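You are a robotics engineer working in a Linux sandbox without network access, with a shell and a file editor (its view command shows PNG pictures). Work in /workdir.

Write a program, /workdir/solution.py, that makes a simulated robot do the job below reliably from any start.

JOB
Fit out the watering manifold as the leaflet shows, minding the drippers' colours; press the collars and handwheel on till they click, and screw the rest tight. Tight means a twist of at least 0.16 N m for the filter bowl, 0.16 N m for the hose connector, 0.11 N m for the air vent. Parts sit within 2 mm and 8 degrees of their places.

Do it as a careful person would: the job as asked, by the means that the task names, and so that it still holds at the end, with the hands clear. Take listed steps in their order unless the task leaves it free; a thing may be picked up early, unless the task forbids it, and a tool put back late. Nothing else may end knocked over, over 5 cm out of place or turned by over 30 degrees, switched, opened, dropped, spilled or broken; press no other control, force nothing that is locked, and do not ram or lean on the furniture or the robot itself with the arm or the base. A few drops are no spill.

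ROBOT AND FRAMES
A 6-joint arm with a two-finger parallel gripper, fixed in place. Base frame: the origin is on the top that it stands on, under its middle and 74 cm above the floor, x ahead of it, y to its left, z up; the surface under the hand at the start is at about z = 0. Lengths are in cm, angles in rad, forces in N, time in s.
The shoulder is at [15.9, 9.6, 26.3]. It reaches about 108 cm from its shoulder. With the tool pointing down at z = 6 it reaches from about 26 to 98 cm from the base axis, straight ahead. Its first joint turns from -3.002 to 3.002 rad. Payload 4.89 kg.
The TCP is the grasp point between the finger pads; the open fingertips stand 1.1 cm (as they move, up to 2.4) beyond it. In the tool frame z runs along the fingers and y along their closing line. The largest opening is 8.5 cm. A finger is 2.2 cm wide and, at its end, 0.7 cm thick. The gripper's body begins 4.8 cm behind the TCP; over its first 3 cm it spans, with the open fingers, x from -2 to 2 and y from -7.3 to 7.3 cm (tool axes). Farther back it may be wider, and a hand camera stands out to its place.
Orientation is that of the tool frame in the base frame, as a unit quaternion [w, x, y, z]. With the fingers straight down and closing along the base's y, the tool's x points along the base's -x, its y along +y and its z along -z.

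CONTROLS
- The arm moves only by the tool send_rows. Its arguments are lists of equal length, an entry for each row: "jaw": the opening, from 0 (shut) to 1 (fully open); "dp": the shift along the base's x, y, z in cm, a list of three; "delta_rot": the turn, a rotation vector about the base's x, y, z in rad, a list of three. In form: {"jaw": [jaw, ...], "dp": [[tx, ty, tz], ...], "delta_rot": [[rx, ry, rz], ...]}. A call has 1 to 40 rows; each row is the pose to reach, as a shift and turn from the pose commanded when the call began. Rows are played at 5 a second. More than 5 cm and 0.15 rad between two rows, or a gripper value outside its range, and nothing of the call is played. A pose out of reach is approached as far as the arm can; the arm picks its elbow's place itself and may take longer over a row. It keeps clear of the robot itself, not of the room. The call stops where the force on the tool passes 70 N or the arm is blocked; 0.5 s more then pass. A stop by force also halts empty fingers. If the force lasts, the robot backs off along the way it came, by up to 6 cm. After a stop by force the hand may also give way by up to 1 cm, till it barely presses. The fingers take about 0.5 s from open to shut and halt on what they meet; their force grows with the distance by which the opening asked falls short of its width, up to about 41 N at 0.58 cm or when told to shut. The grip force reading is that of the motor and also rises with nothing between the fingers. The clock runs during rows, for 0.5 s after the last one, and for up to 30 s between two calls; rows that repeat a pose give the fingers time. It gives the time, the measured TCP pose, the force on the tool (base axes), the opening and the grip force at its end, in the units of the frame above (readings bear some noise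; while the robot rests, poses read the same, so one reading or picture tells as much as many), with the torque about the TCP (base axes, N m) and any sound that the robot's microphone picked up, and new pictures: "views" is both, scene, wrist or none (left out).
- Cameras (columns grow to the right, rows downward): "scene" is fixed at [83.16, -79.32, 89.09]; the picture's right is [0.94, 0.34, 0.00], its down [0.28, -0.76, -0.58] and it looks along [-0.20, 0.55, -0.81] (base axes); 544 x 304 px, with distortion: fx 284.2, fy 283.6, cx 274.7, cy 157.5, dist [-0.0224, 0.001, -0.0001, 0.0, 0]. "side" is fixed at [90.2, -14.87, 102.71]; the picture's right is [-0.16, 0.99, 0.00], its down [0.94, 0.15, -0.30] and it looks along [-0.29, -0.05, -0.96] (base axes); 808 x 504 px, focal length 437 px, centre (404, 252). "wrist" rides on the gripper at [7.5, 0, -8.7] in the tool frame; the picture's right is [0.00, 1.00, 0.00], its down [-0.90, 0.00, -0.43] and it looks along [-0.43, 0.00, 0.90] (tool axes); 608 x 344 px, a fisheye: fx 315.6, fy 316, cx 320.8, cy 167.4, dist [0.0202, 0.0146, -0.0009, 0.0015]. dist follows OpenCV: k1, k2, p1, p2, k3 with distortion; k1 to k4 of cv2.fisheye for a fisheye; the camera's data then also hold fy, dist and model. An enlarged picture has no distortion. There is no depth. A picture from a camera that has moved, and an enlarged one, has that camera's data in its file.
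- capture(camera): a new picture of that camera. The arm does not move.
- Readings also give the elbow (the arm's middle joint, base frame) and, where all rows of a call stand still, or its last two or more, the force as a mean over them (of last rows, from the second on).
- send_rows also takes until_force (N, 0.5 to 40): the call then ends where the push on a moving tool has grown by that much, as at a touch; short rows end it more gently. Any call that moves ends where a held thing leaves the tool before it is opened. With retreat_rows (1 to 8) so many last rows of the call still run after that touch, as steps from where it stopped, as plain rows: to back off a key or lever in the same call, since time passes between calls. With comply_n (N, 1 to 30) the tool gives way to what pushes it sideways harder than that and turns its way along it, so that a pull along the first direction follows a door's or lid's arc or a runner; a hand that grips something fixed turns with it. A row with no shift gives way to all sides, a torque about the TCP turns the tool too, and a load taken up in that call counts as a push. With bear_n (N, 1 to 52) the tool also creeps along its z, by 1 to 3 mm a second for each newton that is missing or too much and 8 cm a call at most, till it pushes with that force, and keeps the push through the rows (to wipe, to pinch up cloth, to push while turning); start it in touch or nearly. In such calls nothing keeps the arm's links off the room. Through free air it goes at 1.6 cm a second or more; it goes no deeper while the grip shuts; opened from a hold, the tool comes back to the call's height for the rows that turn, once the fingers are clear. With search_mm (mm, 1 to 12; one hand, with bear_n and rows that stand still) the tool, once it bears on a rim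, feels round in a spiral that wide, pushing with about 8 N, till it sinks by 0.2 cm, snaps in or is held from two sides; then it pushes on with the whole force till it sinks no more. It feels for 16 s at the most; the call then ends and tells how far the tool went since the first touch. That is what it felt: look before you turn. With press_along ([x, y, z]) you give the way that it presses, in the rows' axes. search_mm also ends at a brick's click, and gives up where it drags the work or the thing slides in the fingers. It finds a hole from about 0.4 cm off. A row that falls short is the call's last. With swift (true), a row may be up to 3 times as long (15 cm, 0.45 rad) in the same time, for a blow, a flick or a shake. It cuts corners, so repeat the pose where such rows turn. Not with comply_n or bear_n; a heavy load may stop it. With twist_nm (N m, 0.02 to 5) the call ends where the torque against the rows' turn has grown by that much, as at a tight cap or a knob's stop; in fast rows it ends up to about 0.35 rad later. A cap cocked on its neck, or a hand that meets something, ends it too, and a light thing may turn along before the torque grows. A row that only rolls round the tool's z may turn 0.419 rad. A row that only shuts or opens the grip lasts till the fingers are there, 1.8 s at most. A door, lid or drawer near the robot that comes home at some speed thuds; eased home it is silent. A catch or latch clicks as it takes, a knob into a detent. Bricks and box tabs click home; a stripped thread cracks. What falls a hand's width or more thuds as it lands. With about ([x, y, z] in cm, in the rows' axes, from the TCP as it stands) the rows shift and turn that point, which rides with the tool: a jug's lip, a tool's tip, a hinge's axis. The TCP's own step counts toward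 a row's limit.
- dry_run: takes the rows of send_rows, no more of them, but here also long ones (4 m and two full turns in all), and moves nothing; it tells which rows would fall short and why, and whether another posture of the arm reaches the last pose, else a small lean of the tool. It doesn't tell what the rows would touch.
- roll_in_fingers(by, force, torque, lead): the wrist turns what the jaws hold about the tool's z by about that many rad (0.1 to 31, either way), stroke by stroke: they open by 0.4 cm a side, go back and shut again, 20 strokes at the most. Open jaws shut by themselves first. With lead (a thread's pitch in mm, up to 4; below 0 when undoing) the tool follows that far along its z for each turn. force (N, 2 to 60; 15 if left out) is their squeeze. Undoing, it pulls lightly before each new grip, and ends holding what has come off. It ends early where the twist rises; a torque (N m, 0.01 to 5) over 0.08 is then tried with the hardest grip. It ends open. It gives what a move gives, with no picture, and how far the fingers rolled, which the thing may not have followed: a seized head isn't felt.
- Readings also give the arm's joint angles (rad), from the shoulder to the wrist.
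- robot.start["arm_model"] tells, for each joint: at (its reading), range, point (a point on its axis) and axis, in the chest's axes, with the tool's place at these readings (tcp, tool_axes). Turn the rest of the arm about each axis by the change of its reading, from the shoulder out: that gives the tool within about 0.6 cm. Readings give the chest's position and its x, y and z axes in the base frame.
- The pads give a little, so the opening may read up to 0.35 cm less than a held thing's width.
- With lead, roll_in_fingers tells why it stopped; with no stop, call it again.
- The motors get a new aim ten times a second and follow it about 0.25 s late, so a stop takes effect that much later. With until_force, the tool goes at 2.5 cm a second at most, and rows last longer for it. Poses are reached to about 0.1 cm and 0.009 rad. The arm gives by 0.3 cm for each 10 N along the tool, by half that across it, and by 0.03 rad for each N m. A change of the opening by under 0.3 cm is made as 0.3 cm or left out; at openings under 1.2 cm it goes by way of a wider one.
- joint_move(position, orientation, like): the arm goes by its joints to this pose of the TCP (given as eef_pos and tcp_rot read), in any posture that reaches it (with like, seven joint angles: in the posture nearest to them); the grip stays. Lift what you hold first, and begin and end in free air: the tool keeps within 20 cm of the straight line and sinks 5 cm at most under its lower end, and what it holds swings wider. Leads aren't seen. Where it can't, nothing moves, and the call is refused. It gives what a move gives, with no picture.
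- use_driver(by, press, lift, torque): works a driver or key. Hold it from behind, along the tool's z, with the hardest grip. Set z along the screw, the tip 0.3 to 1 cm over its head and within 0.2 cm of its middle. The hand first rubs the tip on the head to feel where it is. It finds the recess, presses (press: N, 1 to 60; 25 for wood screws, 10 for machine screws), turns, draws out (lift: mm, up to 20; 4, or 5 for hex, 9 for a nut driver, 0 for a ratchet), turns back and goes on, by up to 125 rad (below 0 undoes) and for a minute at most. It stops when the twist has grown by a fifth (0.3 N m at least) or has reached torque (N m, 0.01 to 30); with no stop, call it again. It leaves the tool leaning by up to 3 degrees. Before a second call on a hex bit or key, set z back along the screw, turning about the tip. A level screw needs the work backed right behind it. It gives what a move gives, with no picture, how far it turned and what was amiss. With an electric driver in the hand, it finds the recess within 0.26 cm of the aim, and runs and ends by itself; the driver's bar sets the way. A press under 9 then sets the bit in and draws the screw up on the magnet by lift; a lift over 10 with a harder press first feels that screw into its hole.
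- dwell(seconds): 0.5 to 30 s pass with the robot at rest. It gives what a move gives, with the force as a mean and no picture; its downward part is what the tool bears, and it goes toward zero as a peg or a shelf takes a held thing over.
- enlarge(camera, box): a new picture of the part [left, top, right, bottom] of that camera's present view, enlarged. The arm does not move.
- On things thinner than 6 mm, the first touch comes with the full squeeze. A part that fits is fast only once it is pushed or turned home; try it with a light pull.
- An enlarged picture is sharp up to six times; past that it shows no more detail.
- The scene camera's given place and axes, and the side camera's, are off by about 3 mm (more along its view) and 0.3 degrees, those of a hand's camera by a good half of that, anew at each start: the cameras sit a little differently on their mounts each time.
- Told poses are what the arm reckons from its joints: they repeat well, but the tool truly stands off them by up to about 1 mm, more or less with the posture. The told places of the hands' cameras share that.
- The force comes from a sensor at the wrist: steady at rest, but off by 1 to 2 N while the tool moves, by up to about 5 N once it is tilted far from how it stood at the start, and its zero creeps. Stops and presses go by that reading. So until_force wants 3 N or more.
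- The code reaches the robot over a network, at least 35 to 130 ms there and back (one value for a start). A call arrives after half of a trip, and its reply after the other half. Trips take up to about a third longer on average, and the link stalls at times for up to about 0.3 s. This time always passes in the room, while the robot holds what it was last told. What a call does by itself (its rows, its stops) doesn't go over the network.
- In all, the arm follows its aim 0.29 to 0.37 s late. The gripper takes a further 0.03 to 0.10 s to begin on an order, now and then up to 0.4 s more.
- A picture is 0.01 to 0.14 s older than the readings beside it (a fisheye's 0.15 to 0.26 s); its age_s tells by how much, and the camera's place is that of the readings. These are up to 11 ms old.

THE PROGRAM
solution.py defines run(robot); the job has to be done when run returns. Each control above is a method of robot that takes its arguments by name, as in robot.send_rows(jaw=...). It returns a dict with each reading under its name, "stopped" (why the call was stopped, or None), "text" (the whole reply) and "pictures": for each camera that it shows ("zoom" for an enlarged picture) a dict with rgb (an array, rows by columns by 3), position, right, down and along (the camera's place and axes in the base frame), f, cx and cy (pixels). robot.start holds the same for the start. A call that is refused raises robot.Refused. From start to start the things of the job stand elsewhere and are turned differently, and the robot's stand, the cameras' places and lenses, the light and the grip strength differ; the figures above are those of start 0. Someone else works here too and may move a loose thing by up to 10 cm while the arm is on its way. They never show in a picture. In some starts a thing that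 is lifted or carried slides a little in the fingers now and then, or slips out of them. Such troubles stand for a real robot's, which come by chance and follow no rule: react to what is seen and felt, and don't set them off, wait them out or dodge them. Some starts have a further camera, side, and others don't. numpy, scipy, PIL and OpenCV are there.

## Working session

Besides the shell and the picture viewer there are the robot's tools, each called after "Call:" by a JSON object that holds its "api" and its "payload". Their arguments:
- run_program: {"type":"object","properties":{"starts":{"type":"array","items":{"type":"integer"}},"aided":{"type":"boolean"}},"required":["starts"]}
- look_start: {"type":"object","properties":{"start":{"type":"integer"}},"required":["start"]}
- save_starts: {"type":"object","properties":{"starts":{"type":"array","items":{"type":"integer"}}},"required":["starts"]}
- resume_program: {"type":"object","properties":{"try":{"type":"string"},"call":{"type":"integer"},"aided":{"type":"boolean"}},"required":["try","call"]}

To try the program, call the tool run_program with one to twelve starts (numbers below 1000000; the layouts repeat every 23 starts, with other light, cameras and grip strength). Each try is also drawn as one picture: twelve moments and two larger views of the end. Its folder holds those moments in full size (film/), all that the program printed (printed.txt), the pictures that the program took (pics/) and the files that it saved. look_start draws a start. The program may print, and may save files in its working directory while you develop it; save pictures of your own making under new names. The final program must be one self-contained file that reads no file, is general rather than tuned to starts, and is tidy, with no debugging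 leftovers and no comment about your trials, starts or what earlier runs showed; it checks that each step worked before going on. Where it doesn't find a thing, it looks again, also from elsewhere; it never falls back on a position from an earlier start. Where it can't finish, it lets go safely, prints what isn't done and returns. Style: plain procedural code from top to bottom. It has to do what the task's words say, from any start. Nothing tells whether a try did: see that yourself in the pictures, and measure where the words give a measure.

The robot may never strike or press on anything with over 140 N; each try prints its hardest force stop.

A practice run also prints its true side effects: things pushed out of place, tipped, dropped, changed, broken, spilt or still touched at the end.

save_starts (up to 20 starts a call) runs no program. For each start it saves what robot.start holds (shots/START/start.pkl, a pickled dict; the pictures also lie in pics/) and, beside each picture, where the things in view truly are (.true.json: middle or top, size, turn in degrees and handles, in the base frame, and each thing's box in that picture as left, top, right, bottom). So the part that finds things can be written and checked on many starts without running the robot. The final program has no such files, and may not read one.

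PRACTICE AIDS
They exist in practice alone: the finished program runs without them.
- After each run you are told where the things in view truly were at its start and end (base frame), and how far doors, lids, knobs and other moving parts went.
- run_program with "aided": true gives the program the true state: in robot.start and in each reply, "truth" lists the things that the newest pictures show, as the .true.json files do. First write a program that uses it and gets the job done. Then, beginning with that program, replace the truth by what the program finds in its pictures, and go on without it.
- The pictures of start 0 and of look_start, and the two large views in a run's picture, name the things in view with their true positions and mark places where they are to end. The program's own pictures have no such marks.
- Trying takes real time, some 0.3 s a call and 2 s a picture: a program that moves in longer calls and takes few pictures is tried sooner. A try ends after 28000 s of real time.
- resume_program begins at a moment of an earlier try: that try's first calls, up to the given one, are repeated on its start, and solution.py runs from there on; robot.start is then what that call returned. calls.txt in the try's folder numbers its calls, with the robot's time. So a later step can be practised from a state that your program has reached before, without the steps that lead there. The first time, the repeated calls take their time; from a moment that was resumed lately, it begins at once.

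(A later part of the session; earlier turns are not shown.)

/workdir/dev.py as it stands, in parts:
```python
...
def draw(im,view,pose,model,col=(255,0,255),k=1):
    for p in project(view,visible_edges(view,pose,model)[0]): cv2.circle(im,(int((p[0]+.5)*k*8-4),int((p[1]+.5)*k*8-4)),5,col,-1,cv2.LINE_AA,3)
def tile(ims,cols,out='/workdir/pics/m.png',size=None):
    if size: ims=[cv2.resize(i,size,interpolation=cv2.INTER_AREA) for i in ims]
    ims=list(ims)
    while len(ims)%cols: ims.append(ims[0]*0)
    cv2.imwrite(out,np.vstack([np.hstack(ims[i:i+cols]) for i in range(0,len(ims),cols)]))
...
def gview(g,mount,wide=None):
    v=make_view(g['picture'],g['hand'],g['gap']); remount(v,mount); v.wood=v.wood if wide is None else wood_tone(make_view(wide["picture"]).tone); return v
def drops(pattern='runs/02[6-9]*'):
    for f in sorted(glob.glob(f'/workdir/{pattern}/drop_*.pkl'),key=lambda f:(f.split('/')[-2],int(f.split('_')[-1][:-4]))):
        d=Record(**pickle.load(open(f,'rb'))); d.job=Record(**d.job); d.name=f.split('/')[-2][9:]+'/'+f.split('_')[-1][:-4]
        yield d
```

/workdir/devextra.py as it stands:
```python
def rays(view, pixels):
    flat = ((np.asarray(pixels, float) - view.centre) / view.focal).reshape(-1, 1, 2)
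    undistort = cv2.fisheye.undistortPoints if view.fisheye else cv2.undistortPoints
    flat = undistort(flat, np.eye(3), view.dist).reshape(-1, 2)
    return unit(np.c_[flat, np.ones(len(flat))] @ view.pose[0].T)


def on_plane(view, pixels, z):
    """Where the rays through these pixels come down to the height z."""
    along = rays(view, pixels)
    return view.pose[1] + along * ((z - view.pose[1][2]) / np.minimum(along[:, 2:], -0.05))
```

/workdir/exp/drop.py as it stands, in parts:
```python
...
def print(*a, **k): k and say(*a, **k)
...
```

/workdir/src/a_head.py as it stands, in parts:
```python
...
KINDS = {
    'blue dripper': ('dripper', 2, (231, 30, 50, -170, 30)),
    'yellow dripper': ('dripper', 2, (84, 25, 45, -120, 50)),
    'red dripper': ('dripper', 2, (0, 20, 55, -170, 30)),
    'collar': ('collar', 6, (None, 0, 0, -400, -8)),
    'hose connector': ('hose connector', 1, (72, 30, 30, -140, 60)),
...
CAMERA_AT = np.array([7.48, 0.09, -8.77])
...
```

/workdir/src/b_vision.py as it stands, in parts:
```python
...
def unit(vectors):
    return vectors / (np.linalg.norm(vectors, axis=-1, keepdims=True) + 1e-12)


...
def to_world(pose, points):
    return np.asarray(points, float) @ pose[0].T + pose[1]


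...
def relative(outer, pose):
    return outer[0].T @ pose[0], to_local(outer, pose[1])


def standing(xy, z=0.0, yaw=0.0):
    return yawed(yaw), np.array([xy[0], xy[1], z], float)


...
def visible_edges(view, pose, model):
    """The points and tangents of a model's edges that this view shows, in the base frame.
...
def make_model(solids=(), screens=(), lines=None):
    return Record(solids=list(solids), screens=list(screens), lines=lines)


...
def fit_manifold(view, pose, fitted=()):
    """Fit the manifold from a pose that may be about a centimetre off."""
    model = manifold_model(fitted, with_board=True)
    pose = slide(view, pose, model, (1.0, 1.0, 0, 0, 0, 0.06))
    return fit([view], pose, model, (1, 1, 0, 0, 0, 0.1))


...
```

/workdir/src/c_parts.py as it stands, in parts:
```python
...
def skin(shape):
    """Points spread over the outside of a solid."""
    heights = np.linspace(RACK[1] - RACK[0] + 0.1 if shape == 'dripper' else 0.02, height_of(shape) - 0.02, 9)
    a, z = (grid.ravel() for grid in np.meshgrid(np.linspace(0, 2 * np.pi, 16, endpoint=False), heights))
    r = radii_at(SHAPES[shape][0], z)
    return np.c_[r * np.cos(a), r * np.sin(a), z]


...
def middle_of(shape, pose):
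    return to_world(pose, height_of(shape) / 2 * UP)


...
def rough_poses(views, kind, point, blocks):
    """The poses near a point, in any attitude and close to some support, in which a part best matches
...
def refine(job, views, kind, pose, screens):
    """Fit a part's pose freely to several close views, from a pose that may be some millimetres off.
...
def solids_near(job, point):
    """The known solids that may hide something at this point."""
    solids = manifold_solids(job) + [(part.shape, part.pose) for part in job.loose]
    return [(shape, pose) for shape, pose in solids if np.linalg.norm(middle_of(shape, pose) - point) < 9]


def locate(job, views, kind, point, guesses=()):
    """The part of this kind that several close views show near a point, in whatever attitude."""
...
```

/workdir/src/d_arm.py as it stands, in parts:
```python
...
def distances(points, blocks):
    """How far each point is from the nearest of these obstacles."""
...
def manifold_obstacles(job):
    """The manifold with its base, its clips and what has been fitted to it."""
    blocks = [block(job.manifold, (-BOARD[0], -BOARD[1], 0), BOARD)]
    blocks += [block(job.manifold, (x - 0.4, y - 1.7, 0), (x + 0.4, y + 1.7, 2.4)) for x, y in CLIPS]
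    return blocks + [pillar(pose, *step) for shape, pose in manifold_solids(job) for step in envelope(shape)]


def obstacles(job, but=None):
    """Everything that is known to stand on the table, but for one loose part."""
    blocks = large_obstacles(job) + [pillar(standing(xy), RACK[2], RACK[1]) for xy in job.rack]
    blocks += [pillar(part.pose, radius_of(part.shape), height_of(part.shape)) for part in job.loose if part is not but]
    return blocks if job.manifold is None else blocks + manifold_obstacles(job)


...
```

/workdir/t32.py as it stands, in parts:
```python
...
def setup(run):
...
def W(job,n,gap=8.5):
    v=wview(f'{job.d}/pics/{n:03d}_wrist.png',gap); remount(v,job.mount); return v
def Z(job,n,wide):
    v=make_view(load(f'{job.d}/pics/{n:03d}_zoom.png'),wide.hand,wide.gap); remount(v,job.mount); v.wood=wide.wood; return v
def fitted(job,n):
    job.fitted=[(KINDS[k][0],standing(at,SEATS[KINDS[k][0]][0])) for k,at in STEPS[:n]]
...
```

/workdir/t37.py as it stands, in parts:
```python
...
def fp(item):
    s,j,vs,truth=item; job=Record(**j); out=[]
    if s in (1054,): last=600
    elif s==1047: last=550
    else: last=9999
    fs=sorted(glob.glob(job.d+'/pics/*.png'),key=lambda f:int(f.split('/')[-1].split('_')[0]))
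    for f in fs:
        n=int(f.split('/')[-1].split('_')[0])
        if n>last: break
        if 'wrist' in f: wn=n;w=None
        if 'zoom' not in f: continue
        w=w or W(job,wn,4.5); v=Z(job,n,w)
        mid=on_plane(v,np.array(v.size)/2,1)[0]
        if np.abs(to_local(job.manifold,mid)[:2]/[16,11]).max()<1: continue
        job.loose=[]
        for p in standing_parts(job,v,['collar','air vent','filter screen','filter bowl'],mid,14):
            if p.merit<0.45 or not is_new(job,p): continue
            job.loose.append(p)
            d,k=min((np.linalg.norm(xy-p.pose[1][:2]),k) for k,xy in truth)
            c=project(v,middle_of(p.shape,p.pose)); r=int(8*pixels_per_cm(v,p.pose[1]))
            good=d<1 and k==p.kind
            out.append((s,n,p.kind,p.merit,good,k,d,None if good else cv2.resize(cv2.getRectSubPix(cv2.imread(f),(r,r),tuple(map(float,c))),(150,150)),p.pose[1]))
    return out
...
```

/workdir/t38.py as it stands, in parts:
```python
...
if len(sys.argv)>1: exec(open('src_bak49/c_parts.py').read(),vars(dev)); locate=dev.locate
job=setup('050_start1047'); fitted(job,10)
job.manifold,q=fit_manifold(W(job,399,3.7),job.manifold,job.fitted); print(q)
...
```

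```bash
cd /workdir && cat > t39.py <<'E'
from t32 import *
import dev
from multiprocessing import Pool
def small(z,k=0.62):
    p=dict(z['picture']); p['rgb']=cv2.resize(p['rgb'],None,fx=k,fy=k,interpolation=cv2.INTER_AREA); k=p['rgb'].shape[0]/z['picture']['rgb'].shape[0]
    for n in('f','cx','cy'): p[n]*=k
    return dict(z,picture=p)
def stats(job,views,part,point):
    m=lambda s:make_model([(part.shape,standing((0,0)))],[(o,relative(part.pose,p)) for o,p in s])
    a=sum(len(visible_edges(v,part.pose,m(solids_near(job,point)))[0]) for v in views); b=sum(len(visible_edges(v,part.pose,m([]))[0]) for v in views)
    core = 0.75 * to_world(part.pose, skin(part.shape)) + 0.25 * middle_of(part.shape, part.pose)
    return 'merit %.2f share %.2f sunk %.2f'%(part.merit,a/max(b,1),-distances(core, manifold_obstacles(job)).min())
def one(d):
    V=[gview(small(z),d.job.mount,g) for g,z in d.closes]
    point=d.target+np.random.default_rng(1).uniform(-1.5,1.5,3)
    b=locate(d.job,V,d.kind,point); o=locate(d.job,V[:1],d.kind,point)
    s=f"{d.name:8s} {d.kind:15s} {stats(d.job,V,b,point)} one {o.merit:.2f} err {np.linalg.norm(middle_of(b.shape,b.pose)-d.target):.2f} |"
    for k in ('collar','filter screen','air vent'):
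        if k!=d.kind: s+=' '+k[:3]+' '+stats(d.job,V,locate(d.job,V,k,point),point).replace('merit ','').replace('share ','').replace('sunk ','')
    return s
def false(tri):
    views=[Z(job,n+1,W(job,n)) for n in tri]
    point=to_world(views[0].hand,CAMERA_AT+25*unit(np.array([-0.36,0,1])))
    return str(tri)+' '.join(k[:8]+' '+stats(job,views,locate(job,views,k,point),point) for k in ('collar','filter screen','air vent'))
job=setup('050_start1047'); fitted(job,10)
job.manifold,q=fit_manifold(W(job,399,3.7),job.manifold,job.fitted)
with Pool(os.cpu_count()) as p:
    print('\n'.join(p.map(false,((501,505,510),(531,536,541),(545,549,554),(567,571,576)))))
    print('\n'.join(p.map(one,[d for d in drops() if d.truth or d.kind!='air vent'])))
E
nproc; time OMP_NUM_THREADS=1 python3 t39.py
```

```text
2
[35.245  9.233 -0.   ] -46.06532655646161 [ 0.059 -0.066 -0.19   0.002  0.     0.   ]
(501, 505, 510)collar merit 0.00 share 0.00 sunk -11.53 filter s merit 0.00 share 0.00 sunk -10.09 air vent merit 0.00 share 0.00 sunk -10.47
(531, 536, 541)collar merit 0.34 share 0.25 sunk 1.09 filter s merit -0.09 share 0.43 sunk 1.25 air vent merit 0.16 share 0.97 sunk -0.48
(545, 549, 554)collar merit 0.44 share 0.70 sunk 0.38 filter s merit -0.12 share 0.80 sunk 1.02 air vent merit 0.31 share 0.80 sunk 0.03
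(567, 571, 576)collar merit 0.41 share 0.69 sunk 0.40 filter s merit -0.09 share 0.65 sunk 0.55 air vent merit -0.10 share 0.81 sunk 0.53
466/0    blue dripper    merit 0.50 share 0.64 sunk -1.45 one 0.85 err 1.16 | col 0.30 0.65 0.00 fil -0.05 0.65 0.91 air -0.02 0.81 0.48
466/1    collar          merit 0.86 share 0.69 sunk -0.35 one 0.98 err 0.21 | fil -0.10 0.66 0.53 air 0.36 0.89 -0.36
466/2    hose connector  merit 0.41 share 0.64 sunk -5.53 one 0.77 err 1.59 | col 0.40 0.59 -5.38 fil 0.20 0.64 -4.07 air 0.26 0.71 -5.67
466/4    handwheel       merit 0.77 share 0.85 sunk -0.40 one 1.14 err 1.51 | col -0.00 0.54 1.38 fil -0.11 0.70 1.41 air 0.38 0.74 -0.33
466/5    filter seal     merit 1.14 share 0.91 sunk -0.05 one 1.20 err 0.08 | col 0.27 0.96 -0.03 fil 0.23 0.97 0.02 air 0.23 0.96 0.06
466/6    filter screen   merit 0.47 share 0.71 sunk -0.30 one 0.55 err 0.85 | col -0.37 0.10 1.43 air 0.45 0.47 -0.19
466/8    collar          merit 0.69 share 0.87 sunk -0.22 one 0.74 err 0.12 | fil -0.10 0.63 1.04 air -0.07 0.89 0.80
466/9    yellow dripper  merit 0.38 share 1.00 sunk -4.63 one 0.68 err 3.54 | col 0.45 1.00 -5.23 fil 0.30 1.00 -3.77 air 0.31 1.00 -4.18
466/10   collar          merit 0.92 share 0.67 sunk -17.85 one 1.02 err 0.11 | fil 0.26 0.96 -18.01 air 0.29 1.00 -16.68
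466/11   red dripper     merit 0.46 share 0.51 sunk 0.05 one 0.62 err 1.29 | col 0.13 0.11 1.14 fil -0.04 0.51 0.49 air 0.27 0.99 -0.10
467/0    blue dripper    merit 0.40 share 0.69 sunk 0.12 one 0.87 err 1.06 | col 0.03 0.35 0.54 fil 0.21 0.77 0.08 air -0.12 0.98 0.44
467/1    collar          merit 0.84 share 0.67 sunk -2.87 one 1.01 err 0.14 | fil 0.24 0.94 -2.49 air 0.25 1.00 -1.58
467/2    hose connector  merit 0.43 share 0.83 sunk -5.12 one 0.58 err 1.97 | col 0.95 0.87 -9.34 fil 0.33 0.87 -9.32 air 0.38 0.77 -9.39
467/6    filter screen   merit 0.57 share 0.66 sunk -0.30 one 0.83 err 0.90 | col 0.62 0.24 1.16 air 0.40 0.54 -0.14
467/8    collar          merit 1.07 share 0.68 sunk -11.19 one 1.15 err 0.21 | fil 0.29 0.87 -11.52 air 0.23 0.90 -11.45
467/9    yellow dripper  merit 0.47 share 0.81 sunk -7.53 one 0.79 err 0.91 | col 0.24 1.00 -8.88 fil 0.20 0.92 -8.62 air 0.19 0.92 -7.04
467/10   collar          merit 0.89 share 0.78 sunk -6.18 one 1.28 err 0.18 | fil 0.34 0.86 -5.87 air 0.21 0.99 -6.13
467/11   red dripper     merit 0.07 share 0.80 sunk 0.28 one 0.87 err 1.25 | col 0.07 0.23 0.84 fil -0.12 0.75 1.02 air 0.27 0.97 -0.39
469/0    blue dripper    merit 0.46 share 0.69 sunk -0.12 one 0.70 err 1.28 | col 0.65 0.31 1.20 fil -0.02 0.54 1.21 air -0.04 0.84 0.55
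469/1    collar          merit 1.01 share 0.65 sunk -3.22 one 1.15 err 0.12 | fil 0.38 0.58 -5.67 air 0.36 0.87 -6.50
469/2    hose connector  merit 0.43 share 0.59 sunk -0.41 one 1.02 err 1.85 | col -0.02 0.55 1.42 fil 0.15 1.00 -4.88 air 0.21 1.00 -4.58
469/4    handwheel       merit 0.31 share 0.93 sunk -1.35 one 1.01 err 1.77 | col 0.35 0.98 -0.93 fil -0.08 0.93 0.53 air -0.16 0.96 0.55
469/5    filter seal     merit 1.18 share 0.96 sunk -0.20 one 1.21 err 0.06 | col 0.12 0.44 1.13 fil -0.02 0.60 0.60 air 0.27 0.97 -0.39
469/6    filter screen   merit 0.31 share 0.74 sunk 0.12 one 0.81 err 0.49 | col 0.26 0.24 1.57 air 0.36 0.52 -0.36
469/8    collar          merit 1.00 share 0.95 sunk -2.65 one 1.02 err 0.02 | fil 0.29 0.81 -2.54 air 0.22 1.00 -1.56
469/9    yellow dripper  merit 0.35 share 0.72 sunk -0.22 one 0.54 err 1.13 | col 0.04 0.26 0.99 fil 0.27 0.90 -0.09 air 0.76 0.92 -0.29
469/10   collar          merit 0.95 share 0.80 sunk -3.22 one 0.97 err 0.73 | fil 0.35 0.74 -4.85 air 0.24 0.77 -6.03
469/11   red dripper     merit 0.44 share 0.70 sunk -5.70 one 0.91 err 0.84 | col 0.26 0.78 -6.01 fil 0.14 0.97 -5.93 air 0.18 0.79 -6.36
real	8m18.369s
user	13m43.468s
sys	0m36.157s
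```

```bash
cd /workdir && diff -r src src_bak49; cat devextra.py; cat > t40.py <<'E'
from dev import *
import dev
def small(z,k=0.62):
    p=dict(z['picture']); p['rgb']=cv2.resize(p['rgb'],None,fx=k,fy=k,interpolation=cv2.INTER_AREA); k=p['rgb'].shape[0]/z['picture']['rgb'].shape[0]
    for n in('f','cx','cy'): p[n]*=k
    return dict(z,picture=p)
ims=[]
for d in drops():
    if d.name not in ('466/2','469/4','467/9'): continue
    V=[gview(small(z),d.job.mount,g) for g,z in d.closes]
    point=d.target+np.random.default_rng(1).uniform(-1.5,1.5,3)
    t=time.time(); b=locate(d.job,V,d.kind,point); print(d.name,len(V),b.merit,middle_of(b.shape,b.pose)-d.target,time.time()-t,d.target,point)
    for v,(g,z) in zip(V,d.closes):
        im=small(z)['picture']['rgb'][...,::-1].copy(); draw(im,v,b.pose,make_model([(b.shape,standing((0,0)))])); ims.append(im)
tile(ims,len(V),size=(330,330))
E
python3 t40.py
```

```text
diff -r src/c_parts.py src_bak49/c_parts.py
20,21c20
<         shade = np.clip(-0.15 * bright, 0, 16)         # wood is that much warmer where it is darker
<         colour = ramp(shade - red - yellow, 3, 9) * ramp(chroma - warmth, 30, 15)
---
>         colour = ramp(-(red + yellow), 0.2 * warmth, 0.9 * warmth + 2) * ramp(chroma - warmth, 30, 15)
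def rays(view, pixels):
    flat = ((np.asarray(pixels, float) - view.centre) / view.focal).reshape(-1, 1, 2)
    undistort = cv2.fisheye.undistortPoints if view.fisheye else cv2.undistortPoints
    flat = undistort(flat, np.eye(3), view.dist).reshape(-1, 2)
    return unit(np.c_[flat, np.ones(len(flat))] @ view.pose[0].T)


def on_plane(view, pixels, z):
    """Where the rays through these pixels come down to the height z."""
    along = rays(view, pixels)
    return view.pose[1] + along * ((z - view.pose[1][2]) / np.minimum(along[:, 2:], -0.05))


466/2 3 0.4098950324524693 [-0.773  1.226 -0.657] 4.744422197341919 [ 52.898 -17.355   1.2  ] [ 52.934 -16.004   0.132]
467/9 3 0.47309723508095236 [ 0.732 -0.517 -0.154] 4.876750230789185 [ 55.8 -13.9   0.7] [ 55.835 -12.549  -0.368]
469/4 3 0.3111957924396068 [0.069 0.7   1.626] 5.050690412521362 [ 72.85  -40.556   1.2  ] [ 72.886 -39.204   0.132]
```

View /workdir/pics/m.png

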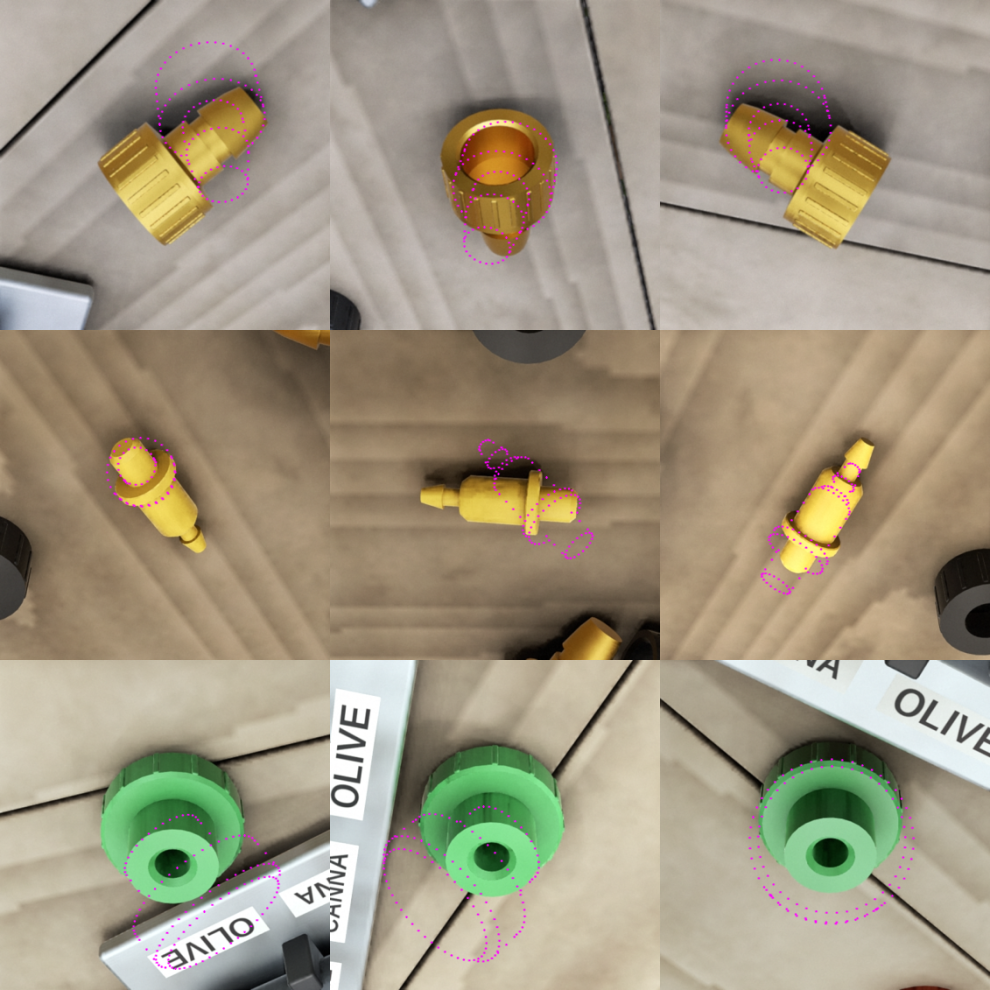

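```bash
cd /workdir && diff src/c_parts.py src_bak40/c_parts.py | head -150; cat > t41.py <<'E'
from dev import *
import dev
def small(z,k=0.62):
    p=dict(z['picture']); p['rgb']=cv2.resize(p['rgb'],None,fx=k,fy=k,interpolation=cv2.INTER_AREA); k=p['rgb'].shape[0]/z['picture']['rgb'].shape[0]
    for n in('f','cx','cy'): p[n]*=k
    return dict(z,picture=p)
for d in drops():
    if d.name not in ('466/2','469/4','467/9'): continue
    print(d.name,d.target,[(p.kind,p.pose[1]) for p in d.job.loose if np.linalg.norm(p.pose[1]-d.target)<8], {k:v for k,v in d.closes[0][1]['picture'].items() if k!='rgb'})
    V=[gview(small(z),d.job.mount,g) for g,z in d.closes]
    shape=KINDS[d.kind][0]
    for p in rough_poses(V,d.kind,d.target,obstacles(d.job)): print(middle_of(shape,p)-d.target,p[0][:,2],refine(d.job,V,d.kind,p,[]).merit)
E
python3 t41.py
```

```text
20,21c20
<         shade = np.clip(-0.15 * bright, 0, 16)         # wood is that much warmer where it is darker
<         colour = ramp(shade - red - yellow, 3, 9) * ramp(chroma - warmth, 30, 15)
---
>         colour = ramp(-(red + yellow), 0.2 * warmth, 0.9 * warmth + 2) * ramp(chroma - warmth, 30, 15)
30a30
>     profile = np.array(SHAPES[shape][0], float)
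32,34c32,34
<     a, z = (grid.ravel() for grid in np.meshgrid(np.linspace(0, 2 * np.pi, 16, endpoint=False), heights))
<     r = radii_at(SHAPES[shape][0], z)
<     return np.c_[r * np.cos(a), r * np.sin(a), z]
---
>     radii = np.interp(heights, profile[:, 1] + 1e-6 * np.arange(len(profile)), profile[:, 0])
>     a = np.linspace(0, 2 * np.pi, 16, endpoint=False)
>     return np.stack([np.outer(radii, np.cos(a)), np.outer(radii, np.sin(a)), np.outer(heights, a ** 0)], -1).reshape(-1, 3)
89,97d88
< def make_part(kind, pose, merit):
<     """A loose part as it has been seen; merit tells how well it has matched the pictures."""
<     return Record(kind=kind, shape=KINDS[kind][0], pose=pose, merit=merit)
< 
< 
< def best_first(parts):
<     return sorted(parts, key=lambda part: -part.merit)
< 
< 
104c95
<     return make_part(kind, pose, quality + 0.3 * coverage(view, likeness(view, kind), shape, pose))
---
>     return Record(kind=kind, shape=shape, pose=pose, merit=quality + 0.3 * coverage(view, likeness(view, kind), shape, pose))
115c106
<             away = 0.05 * height * unit(on_table(place - view.pose[1]))
---
>             away = 0.05 * height * unit((place - view.pose[1]) * [1, 1, 0])
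132,159d122
< def attitude_scores(view, kind, point, axes, middles):
<     """How well a close view matches a part, for each direction of its axis and each place of its middle
<     near a point. For each direction, the part's outline and colour are laid over the view at all shifts."""
<     shape, nominal = KINDS[kind][0], np.r_[point[:2], 2.0]
<     model, core = make_model([(shape, standing((0, 0)))]), 0.85 * skin(shape)[::7] + 0.075 * height_of(shape) * UP
<     shrink = pixels_per_cm(view, nominal) * size_of(shape) / 40
<     layers = np.pad(evidence(view, kind, shrink), ((0, 0), (40, 40), (40, 40)))
<     cells = np.clip(np.rint((project(view, middles) + 0.5) / shrink - 0.5).astype(int), 0, layers.shape[1] - 81)
<     low, extent = cells.min(0), np.ptp(cells, axis=0) + 1
<     windows = np.lib.stride_tricks.sliding_window_view(layers, extent[::-1], (1, 2))
<     zoom = np.rint(14 * to_local(view.pose, nominal)[2] / to_local(view.pose, middles)[:, 2]).astype(int)
<     zooms, zoom = np.unique(zoom, return_inverse=True)
<     bare = Record(**{**vars(view), 'hand': None, 'size': (3000, 3000)})
<     scores = np.zeros((len(axes), len(middles)), np.float32)
<     for k, axis in enumerate(axes):
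<         pose = pointing(shape, nominal, axis)
<         points, tangents = visible_edges(bare, pose, model)
<         if len(points) < 8:
<             continue
<         keep = np.linspace(0, len(points) - 1, 60).astype(int)
<         pixels, _, normals = picture_normals(view, points[keep], tangents[keep])
<         pixels = np.vstack([pixels, project(view, to_world(pose, core))]) - project(view, nominal)
<         layer = np.r_[np.rint(np.arctan2(normals[:, 1], normals[:, 0]) * 8 / np.pi).astype(int) % 8, [8] * len(core)]
<         x, y = (np.clip(np.rint(pixels / shrink * zooms[:, None, None] / 14), -40, 40).astype(int) + 40 + low).T
<         scores[k] = windows[layer[:, None], y, x].mean(0)[zoom, cells[:, 1] - low[1], cells[:, 0] - low[0]]
<     return scores
< 
< 
161,162c124,127
<     """The poses near a point, in any attitude and close to some support, in which a part best matches
<     several close views."""
---
>     """The poses near a point, in any attitude, in which a part best matches several close views.
> 
>     For each direction of its axis, its outline is laid over each view at all shifts. The shifts
>     that belong to one place of its middle are then added up; that place has to be near some support."""
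164,166c129,131
<     size, bore = size_of(shape), min([r for r, _ in SHAPES[shape][1]] or [0])
<     across, heights = np.arange(-3, 3.01, size / 30), np.arange(0.4, 7.5, size / 30)
<     middles = np.stack(np.meshgrid(point[0] + across, point[1] + across, heights), -1).reshape(-1, 3)
---
>     size, model = size_of(shape), make_model([(shape, standing((0, 0)))])
>     across = np.arange(-3, 3.01, size / 30)
>     middles = np.stack(np.meshgrid(point[0] + across, point[1] + across, np.arange(0.4, 7.5, size / 30)), -1).reshape(-1, 3)
168,172c133,136
<     middles = middles[(room > 0.25 - 1.2 * bore) & (room < size / 2 + 0.3)]
<     if len(middles) == 0:
<         return [standing(point)]
<     rise, around = np.linspace(-1, 1, 400), np.arange(400) * 2.39996
<     axes = np.c_[np.sqrt(1 - rise ** 2) * np.cos(around), np.sqrt(1 - rise ** 2) * np.sin(around), rise]
---
>     bore = min([r for r, _ in SHAPES[shape][1]] or [0])
>     middles = middles[(room > 0.25 - 1.2 * bore) & (middles[:, 2] > 0.25) & (room < size / 2 + 0.3)]
>     turn_by, rise_by = np.arange(400) * 2.39996, np.linspace(-1, 1, 400)
>     axes = np.c_[np.cos(turn_by), np.sin(turn_by), 0 * turn_by] * np.sqrt(1 - rise_by ** 2)[:, None] + rise_by[:, None] * UP
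174c138,157
<     scores = sum(attitude_scores(view, kind, point, axes, middles) for view in views)
---
>     scores = np.zeros((len(axes), len(middles)), np.float32)
>     for view in views:
>         nominal = np.r_[point[:2], 2.0]
>         shrink = pixels_per_cm(view, nominal) * size / 40
>         layers = np.pad(evidence(view, kind, shrink), ((0, 0), (40, 40), (40, 40)))
>         cells = np.clip(np.rint((project(view, middles) + 0.5) / shrink - 0.5).astype(int), 0, layers.shape[1] - 81)
>         low, extent = cells.min(0), np.ptp(cells, axis=0) + 1
>         windows = np.lib.stride_tricks.sliding_window_view(layers, extent[::-1], (1, 2))
>         zoom = np.rint(14 * to_local(view.pose, nominal)[2] / to_local(view.pose, middles)[:, 2]).astype(int)
>         zooms, zoom = np.unique(zoom, return_inverse=True)
>         bare = Record(**{**vars(view), 'hand': None, 'size': (3000, 3000)})
>         for axis, score in zip(axes, scores):
>             pose = pointing(shape, nominal, axis)
>             points, tangents = visible_edges(bare, pose, model)
>             keep = np.linspace(0, len(points) - 1, 60).astype(int)
>             pixels, _, normals = picture_normals(view, points[keep], tangents[keep])
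>             pixels = np.vstack([pixels, project(view, to_world(pose, 0.85 * skin(shape)[::7] + 0.075 * height_of(shape) * UP))])
>             layer = np.r_[np.rint(np.arctan2(normals[:, 1], normals[:, 0]) * 8 / np.pi).astype(int) % 8, [8] * (len(pixels) - 60)]
>             x, y = (np.rint((pixels - project(view, nominal)) / shrink * zooms[:, None, None] / 14).astype(int) + 40 + low).T
>             score += windows[layer[:, None], y, x].mean(0)[zoom, cells[:, 1] - low[1], cells[:, 0] - low[0]]
196c179
<     return make_part(kind, pose, quality + 0.3 * colour - 0.4 * ramp(sunk, 0.12, 0.33))
---
>     return Record(kind=kind, shape=shape, pose=pose, merit=quality + 0.3 * colour - 0.4 * ramp(sunk, 0.12, 0.33))
209c192
<     seats = [on_seat(job, at, SEATS[shape][1]) for step, at in STEPS[len(job.fitted):] if step == kind]
---
>     seats = [compose(job.manifold, standing(at, SEATS[shape][1])) for step, at in STEPS[len(job.fitted):] if step == kind]
211,212c194,195
<     best = best_first(refine(job, views, kind, pose, screens) for pose in poses)[0].pose
<     part = best_first(refine(job, views, kind, pose, screens) for pose in (best, flipped(shape, best)))[0]
---
>     part = max((refine(job, views, kind, pose, screens) for pose in poses), key=lambda p: p.merit)
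>     part = max((refine(job, views, kind, pose, screens) for pose in (part.pose, flipped(shape, part.pose))), key=lambda p: p.merit)
466/2 [ 52.898 -17.355   1.2  ] [('x', array([ 52.898, -17.355,   0.   ]))] {'position': array([ 40.55, -17.35,  19.44]), 'right': array([0.004, 1.   , 0.006]), 'down': array([ 0.769, -0.007,  0.639]), 'along': array([ 0.639,  0.002, -0.769]), 'f': 1553.5, 'cx': 315.6, 'cy': 463.1, 'age_s': 0.218}
[-0.881  1.402 -0.8  ] [-0.454  0.834 -0.313] 0.39087325578729903
[-0.881  1.402 -0.637] [ 0.451 -0.376  0.81 ] 0.361098137892139
[-1.37   1.402 -0.474] [ 0.4    0.581 -0.709] 0.31950773050744197
[-1.044  1.565 -0.474] [-0.104  0.378  0.92 ] 0.35977398280831374
[-1.207  1.239 -0.148] [-0.615  0.192  0.764] 0.3356703621490664
[-0.881  1.402 -0.8  ] [-0.343  0.74   0.579] 0.31497613616415443
467/9 [ 55.8 -13.9   0.7] [('collar', array([ 60.441, -10.346,  -0.   ])), ('x', array([ 55.8, -13.9,   0. ]))] {'position': array([ 58.98, -25.85,  18.91]), 'right': array([-0.966, -0.259, -0.005]), 'down': array([-0.202,  0.741,  0.641]), 'along': array([-0.162,  0.62 , -0.768]), 'f': 1471.2, 'cx': 295.3, 'cy': 463.2, 'age_s': 0.223}
[ 0.875 -0.704 -0.156] [-0.107  0.591 -0.799] 0.4804558712169653
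[ 1.018 -0.704 -0.3  ] [-0.682  0.578  0.449] 0.3680523660537272
[ 0.875 -0.847 -0.156] [-0.521  0.852 -0.038] 0.3456402689420677
[ 0.875 -0.704 -0.3  ] [-0.485  0.277  0.83 ] 0.36689177150531277
[ 0.731 -0.847  0.561] [-0.408 -0.075  0.91 ] 0.3623462188174872
[ 1.018 -0.991  0.705] [-0.222  0.685 -0.694] 0.31674851243121077
469/4 [ 72.85  -40.556   1.2  ] [('x', array([ 72.85 , -40.556,   0.   ]))] {'position': array([ 62.16, -46.74,  19.3 ]), 'right': array([-0.495,  0.869,  0.002]), 'down': array([0.665, 0.378, 0.645]), 'along': array([ 0.559,  0.321, -0.764]), 'f': 1620.1, 'cx': 302.7, 'cy': 474.6, 'age_s': 0.238}
[0.053 0.746 1.698] [-0.001  0.705  0.709] 0.2791607666274861
[0.608 0.469 1.698] [0.422 0.272 0.865] 0.23212905055850747
[ 0.885 -0.086  1.698] [ 0.973  0.15  -0.173] 0.21416125915970394
[0.191 0.469 1.698] [-0.446  0.885  0.133] 0.23668194150732935
[ 0.608 -0.086  1.698] [ 0.593 -0.307  0.744] 0.2069660211839684
[0.053 1.024 1.698] [ 0.012 -0.141 -0.99 ] 0.2650032877384652
```

```bash
cd /workdir && python3 - <<'E'
s=open('t39.py').read()
s=s.replace("def one(d):\n","def one(d):\n    d.job.loose=[p for p in d.job.loose if p.kind!='x']\n").replace("for k in ('collar','filter screen','air vent'):\n        if k!=d.kind","for k in ('collar','air vent'):\n        if k!=d.kind and np.linalg.norm(d.target-d.job.manifold[1])<16")
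open('t39.py','w').write(s)
E
time OMP_NUM_THREADS=1 python3 t39.py
```

```text
[35.245  9.233 -0.   ] -46.06532655646161 [ 0.059 -0.066 -0.19   0.002  0.     0.   ]
(501, 505, 510)collar merit 0.00 share 0.00 sunk -11.53 filter s merit 0.00 share 0.00 sunk -10.09 air vent merit 0.00 share 0.00 sunk -10.47
(531, 536, 541)collar merit 0.34 share 0.25 sunk 1.09 filter s merit -0.09 share 0.43 sunk 1.25 air vent merit 0.16 share 0.97 sunk -0.48
(545, 549, 554)collar merit 0.44 share 0.70 sunk 0.38 filter s merit -0.12 share 0.80 sunk 1.02 air vent merit 0.31 share 0.80 sunk 0.03
(567, 571, 576)collar merit 0.41 share 0.69 sunk 0.40 filter s merit -0.09 share 0.65 sunk 0.55 air vent merit -0.10 share 0.81 sunk 0.53
466/0    blue dripper    merit 0.85 share 1.00 sunk -0.28 one 0.84 err 0.11 | col 0.30 0.87 -0.03 air -0.03 0.87 0.49
466/1    collar          merit 0.82 share 0.98 sunk -0.35 one 0.96 err 0.21 | air 0.39 0.98 0.10
466/2    hose connector  merit 1.04 share 1.00 sunk -4.20 one 1.08 err 0.83 |
466/4    handwheel       merit 0.90 share 0.98 sunk -0.40 one 1.12 err 1.47 | col -0.00 0.54 1.38 air 0.36 0.76 -0.33
466/5    filter seal     merit 1.13 share 0.93 sunk -0.05 one 1.20 err 0.08 | col 0.27 0.96 -0.03 air 0.23 0.96 0.06
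466/6    filter screen   merit 0.74 share 0.90 sunk -0.30 one 0.84 err 0.22 | col 0.16 0.20 1.40 air 0.42 0.89 -0.16
466/8    collar          merit 0.67 share 0.96 sunk -0.22 one 0.72 err 0.12 | air -0.07 0.89 0.80
466/9    yellow dripper  merit 0.85 share 1.00 sunk -2.17 one 0.88 err 0.07 |
466/10   collar          merit 0.89 share 1.00 sunk -17.85 one 0.95 err 0.11 |
466/11   red dripper     merit 0.61 share 0.81 sunk -0.18 one 0.76 err 0.17 | col 0.22 0.23 1.13 air 0.27 0.99 -0.10
467/0    blue dripper    merit 0.84 share 0.97 sunk -0.20 one 0.96 err 0.18 | col 0.03 0.35 0.54 air -0.13 0.98 0.55
467/1    collar          merit 0.85 share 1.00 sunk -2.87 one 1.03 err 0.13 |
467/2    hose connector  merit 1.06 share 1.00 sunk -5.30 one 1.07 err 0.84 |
467/6    filter screen   merit 0.80 share 0.98 sunk -0.30 one 0.83 err 0.26 | col 0.21 1.00 -0.58 air 0.41 1.00 -0.33
467/8    collar          merit 1.02 share 1.00 sunk -11.19 one 1.13 err 0.21 |
467/9    yellow dripper  merit 0.75 share 1.00 sunk -8.47 one 0.90 err 0.10 |
467/10   collar          merit 0.87 share 1.00 sunk -6.18 one 1.15 err 0.19 |
467/11   red dripper     merit 0.82 share 1.00 sunk -0.20 one 0.88 err 0.22 | col 0.06 0.59 0.50 air 0.29 0.98 -0.41
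469/0    blue dripper    merit 0.80 share 0.89 sunk -0.20 one 0.86 err 0.16 | col 0.65 0.31 1.20 air 0.04 0.95 0.53
469/1    collar          merit 0.94 share 0.96 sunk -3.22 one 1.03 err 0.12 |
469/2    hose connector  merit 1.02 share 0.97 sunk -0.44 one 0.99 err 1.05 | col -0.02 0.55 1.42 air 0.21 1.00 -4.58
469/4    handwheel       merit 0.99 share 1.00 sunk -1.16 one 1.04 err 0.18 | col 0.31 1.00 -0.36 air -0.12 1.00 0.54
469/5    filter seal     merit 1.18 share 0.98 sunk -0.20 one 1.20 err 0.06 | col 0.12 0.44 1.13 air 0.25 0.96 -0.39
469/6    filter screen   merit 0.79 share 0.96 sunk -0.30 one 0.81 err 0.22 | col 0.28 0.55 1.30 air 0.37 0.94 -0.05
469/8    collar          merit 1.00 share 1.00 sunk -2.65 one 1.09 err 0.02 | air 0.32 1.00 -2.64
469/9    yellow dripper  merit 0.75 share 0.95 sunk -0.20 one 0.63 err 0.16 | col 0.04 0.26 0.99 air 0.76 0.96 -0.29
469/10   collar          merit 0.93 share 0.95 sunk -3.22 one 0.96 err 0.73 |
469/11   red dripper     merit 0.86 share 1.00 sunk -6.01 one 0.96 err 0.50 |
real	5m47.899s
user	10m1.779s
sys	0m25.452s
```

```bash
cd /workdir && cat t35.py; echo; cat t37.py; echo; cat t36.py; ls -la bench.pkl
```

```text
from t32 import *
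import t32, dev
from multiprocessing import Pool
R=pickle.load(open('bench.pkl','rb')); BY={s%23:(j,t) for s,j,v,t in R}
def views_of(item):
    if isinstance(item,int):
        j,t=BY[item%23]; return item,Record(**j),t,[wview(f'shots/{item}/pics/000_wrist.png')]
    s,j,vs,t=item; job=Record(**j)
    return s,job,t,[W(job,n) if w is None else Z(job,n,W(job,w)) for n,w in vs]
def one(item):
    s,job,truth,views=views_of(item); out=[]
    hidden=large_obstacles(job)
    for v in views:
        for kind,xy in truth:
            shape=KINDS[kind][0]; pose=standing(xy,0.6*(shape=='dripper')); m=middle_of(shape,pose)
            if not in_sight(v,m+np.array([[2.5,0,0],[-2.5,0,0],[0,2.5,0],[0,-2.5,0],[0,0,4]])).all(): continue
            if distances(np.linspace(m,v.pose[1],60),hidden).min()<1.5 or unit(v.pose[1]-m)[2]<0.6: continue
            if pixels_per_cm(v,m)<5.5: continue
            f=[p for p in spot(v,kind,m,6,hidden) if np.linalg.norm(p.pose[1][:2]-xy)<1.2]
            p=best_first(f)[0] if f else shifted(v,kind,pose,(.6,.6,0))
            out.append((s,kind,bool(f),p.merit,coverage(v,likeness(v,kind),shape,p.pose),v.fisheye,tuple(v.wood)))
    return out
ITEMS=list(R)+[int(d.split('/')[1]) for d in sorted(glob.glob('shots/*')) if os.path.exists(d+'/start.pkl')]
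if __name__=='__main__':
    rows=sum(Pool(2).map(one,ITEMS),[]); pickle.dump(rows,open('rows.pkl','wb'))
    for kind in KINDS:
        r=[x for x in rows if x[1]==kind]; c=np.array([x[4] for x in r])
        miss=[x for x in r if not(x[2] and x[3]>0.42)]
        per={}
        for x in r: per.setdefault(x[0],[]).append(x[4])
        worst=sorted((round(float(np.mean(v)),2),s) for s,v in per.items())[:6]
        print(f'{kind:15s} n {len(r)} missed {len(miss)} cov pct',np.percentile(c,[1,5,25,50]).round(2),worst)

from t35 import *
def fp(item):
    s,j,vs,truth=item; job=Record(**j); out=[]
    if s in (1054,): last=600
    elif s==1047: last=550
    else: last=9999
    fs=sorted(glob.glob(job.d+'/pics/*.png'),key=lambda f:int(f.split('/')[-1].split('_')[0]))
    for f in fs:
        n=int(f.split('/')[-1].split('_')[0])
        if n>last: break
        if 'wrist' in f: wn=n;w=None
        if 'zoom' not in f: continue
        w=w or W(job,wn,4.5); v=Z(job,n,w)
        mid=on_plane(v,np.array(v.size)/2,1)[0]
        if np.abs(to_local(job.manifold,mid)[:2]/[16,11]).max()<1: continue
        job.loose=[]
        for p in standing_parts(job,v,['collar','air vent','filter screen','filter bowl'],mid,14):
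            if p.merit<0.45 or not is_new(job,p): continue
            job.loose.append(p)
            d,k=min((np.linalg.norm(xy-p.pose[1][:2]),k) for k,xy in truth)
            c=project(v,middle_of(p.shape,p.pose)); r=int(8*pixels_per_cm(v,p.pose[1]))
            good=d<1 and k==p.kind
            out.append((s,n,p.kind,p.merit,good,k,d,None if good else cv2.resize(cv2.getRectSubPix(cv2.imread(f),(r,r),tuple(map(float,c))),(150,150)),p.pose[1]))
    return out
if __name__=='__main__':
    rows=sum(Pool(2).map(fp,R),[])
    for kind in ('collar','air vent','filter screen','filter bowl'):
        print(kind,'true',np.percentile([r[3] for r in rows if r[2]==kind and r[4]],[0,5,25,50]).round(2))
    bad=sorted([r for r in rows if not r[4]],key=lambda r:-r[3]); seen=[]; ims=[]
    for r in bad:
        if any(r[0]==o[0] and r[2]==o[2] and np.linalg.norm(r[8]-o[8])<1 for o in seen): continue
        seen.append(r); im=r[7]; cv2.putText(im,f'{r[0]}/{r[1]}',(2,14),0,.5,(255,0,255),1); cv2.putText(im,f'{r[2].split()[-1]} {r[3]:.2f}',(2,144),0,.55,(255,0,255),2); ims.append(im)
    print(len(ims)); tile(ims[:48],12)

from t35 import *
rows=pickle.load(open('rows.pkl','rb'))
print([(x[0],x[1],x[2],round(x[3],2),round(x[4],2),x[5]) for x in rows if x[1]!='collar' and not(x[2] and x[3]>0.42)])
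ims=[]
for want,kind in [(1047,'collar'),(6,'collar'),(20076,'collar'),(2,'collar'),(20093,'collar'),(20027,'collar'),(1041,'collar'),(1040,'collar'),(20052,'filter screen'),(1037,'filter screen'),(20052,'air vent'),(1040,'filter screen')]:
    item=next(i for i in ITEMS if (i if isinstance(i,int) else i[0])==want)
    s,job,truth,views=views_of(item); done=False
    for v in views:
        for k,xy in truth:
            shape=KINDS[k][0]; pose=standing(xy); m=middle_of(shape,pose)
            if done or k!=kind or not in_sight(v,m+np.array([[2.5,0,0],[-2.5,0,0],[0,2.5,0],[0,-2.5,0],[0,0,4]])).all() or pixels_per_cm(v,m)<5.5: continue
            done=True; pose=shifted(v,kind,pose,(.6,.6,0)).pose
            t=sample(v.tone,project(v,to_world(pose,skin(shape)*[.7,.7,1]))[None])[0]
            a=np.linspace(0,6.28,30); ring=sample(v.tone,project(v,m+np.c_[np.cos(a),np.sin(a),0*a]*3)[None])[0]
            f=lambda t:f"warm {np.percentile(t[:,0]-t[:,2],[10,50,90]).round()} br {np.percentile(t.mean(1)-v.wood.mean(),[10,50,90]).round()}"
            print(s,kind,'wood',v.wood.round(),round(v.wood[0]-v.wood[2]),'| part',f(t),'| ring',f(ring))
            c=project(v,m); rgb=np.clip(np.exp(v.tone/100)-25,0,255).astype(np.uint8)[...,::-1]
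            cr=lambda im:cv2.resize(cv2.getRectSubPix(im,(100,100),tuple(map(float,c))),(200,200))
            ims.append(np.hstack([cr(np.ascontiguousarray(rgb)),cr(cv2.cvtColor((255*likeness(v,kind)).astype(np.uint8),cv2.COLOR_GRAY2BGR))]))
tile(ims,4)
-rw-r--r-- 1 agent agent 42476 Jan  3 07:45 bench.pkl
```

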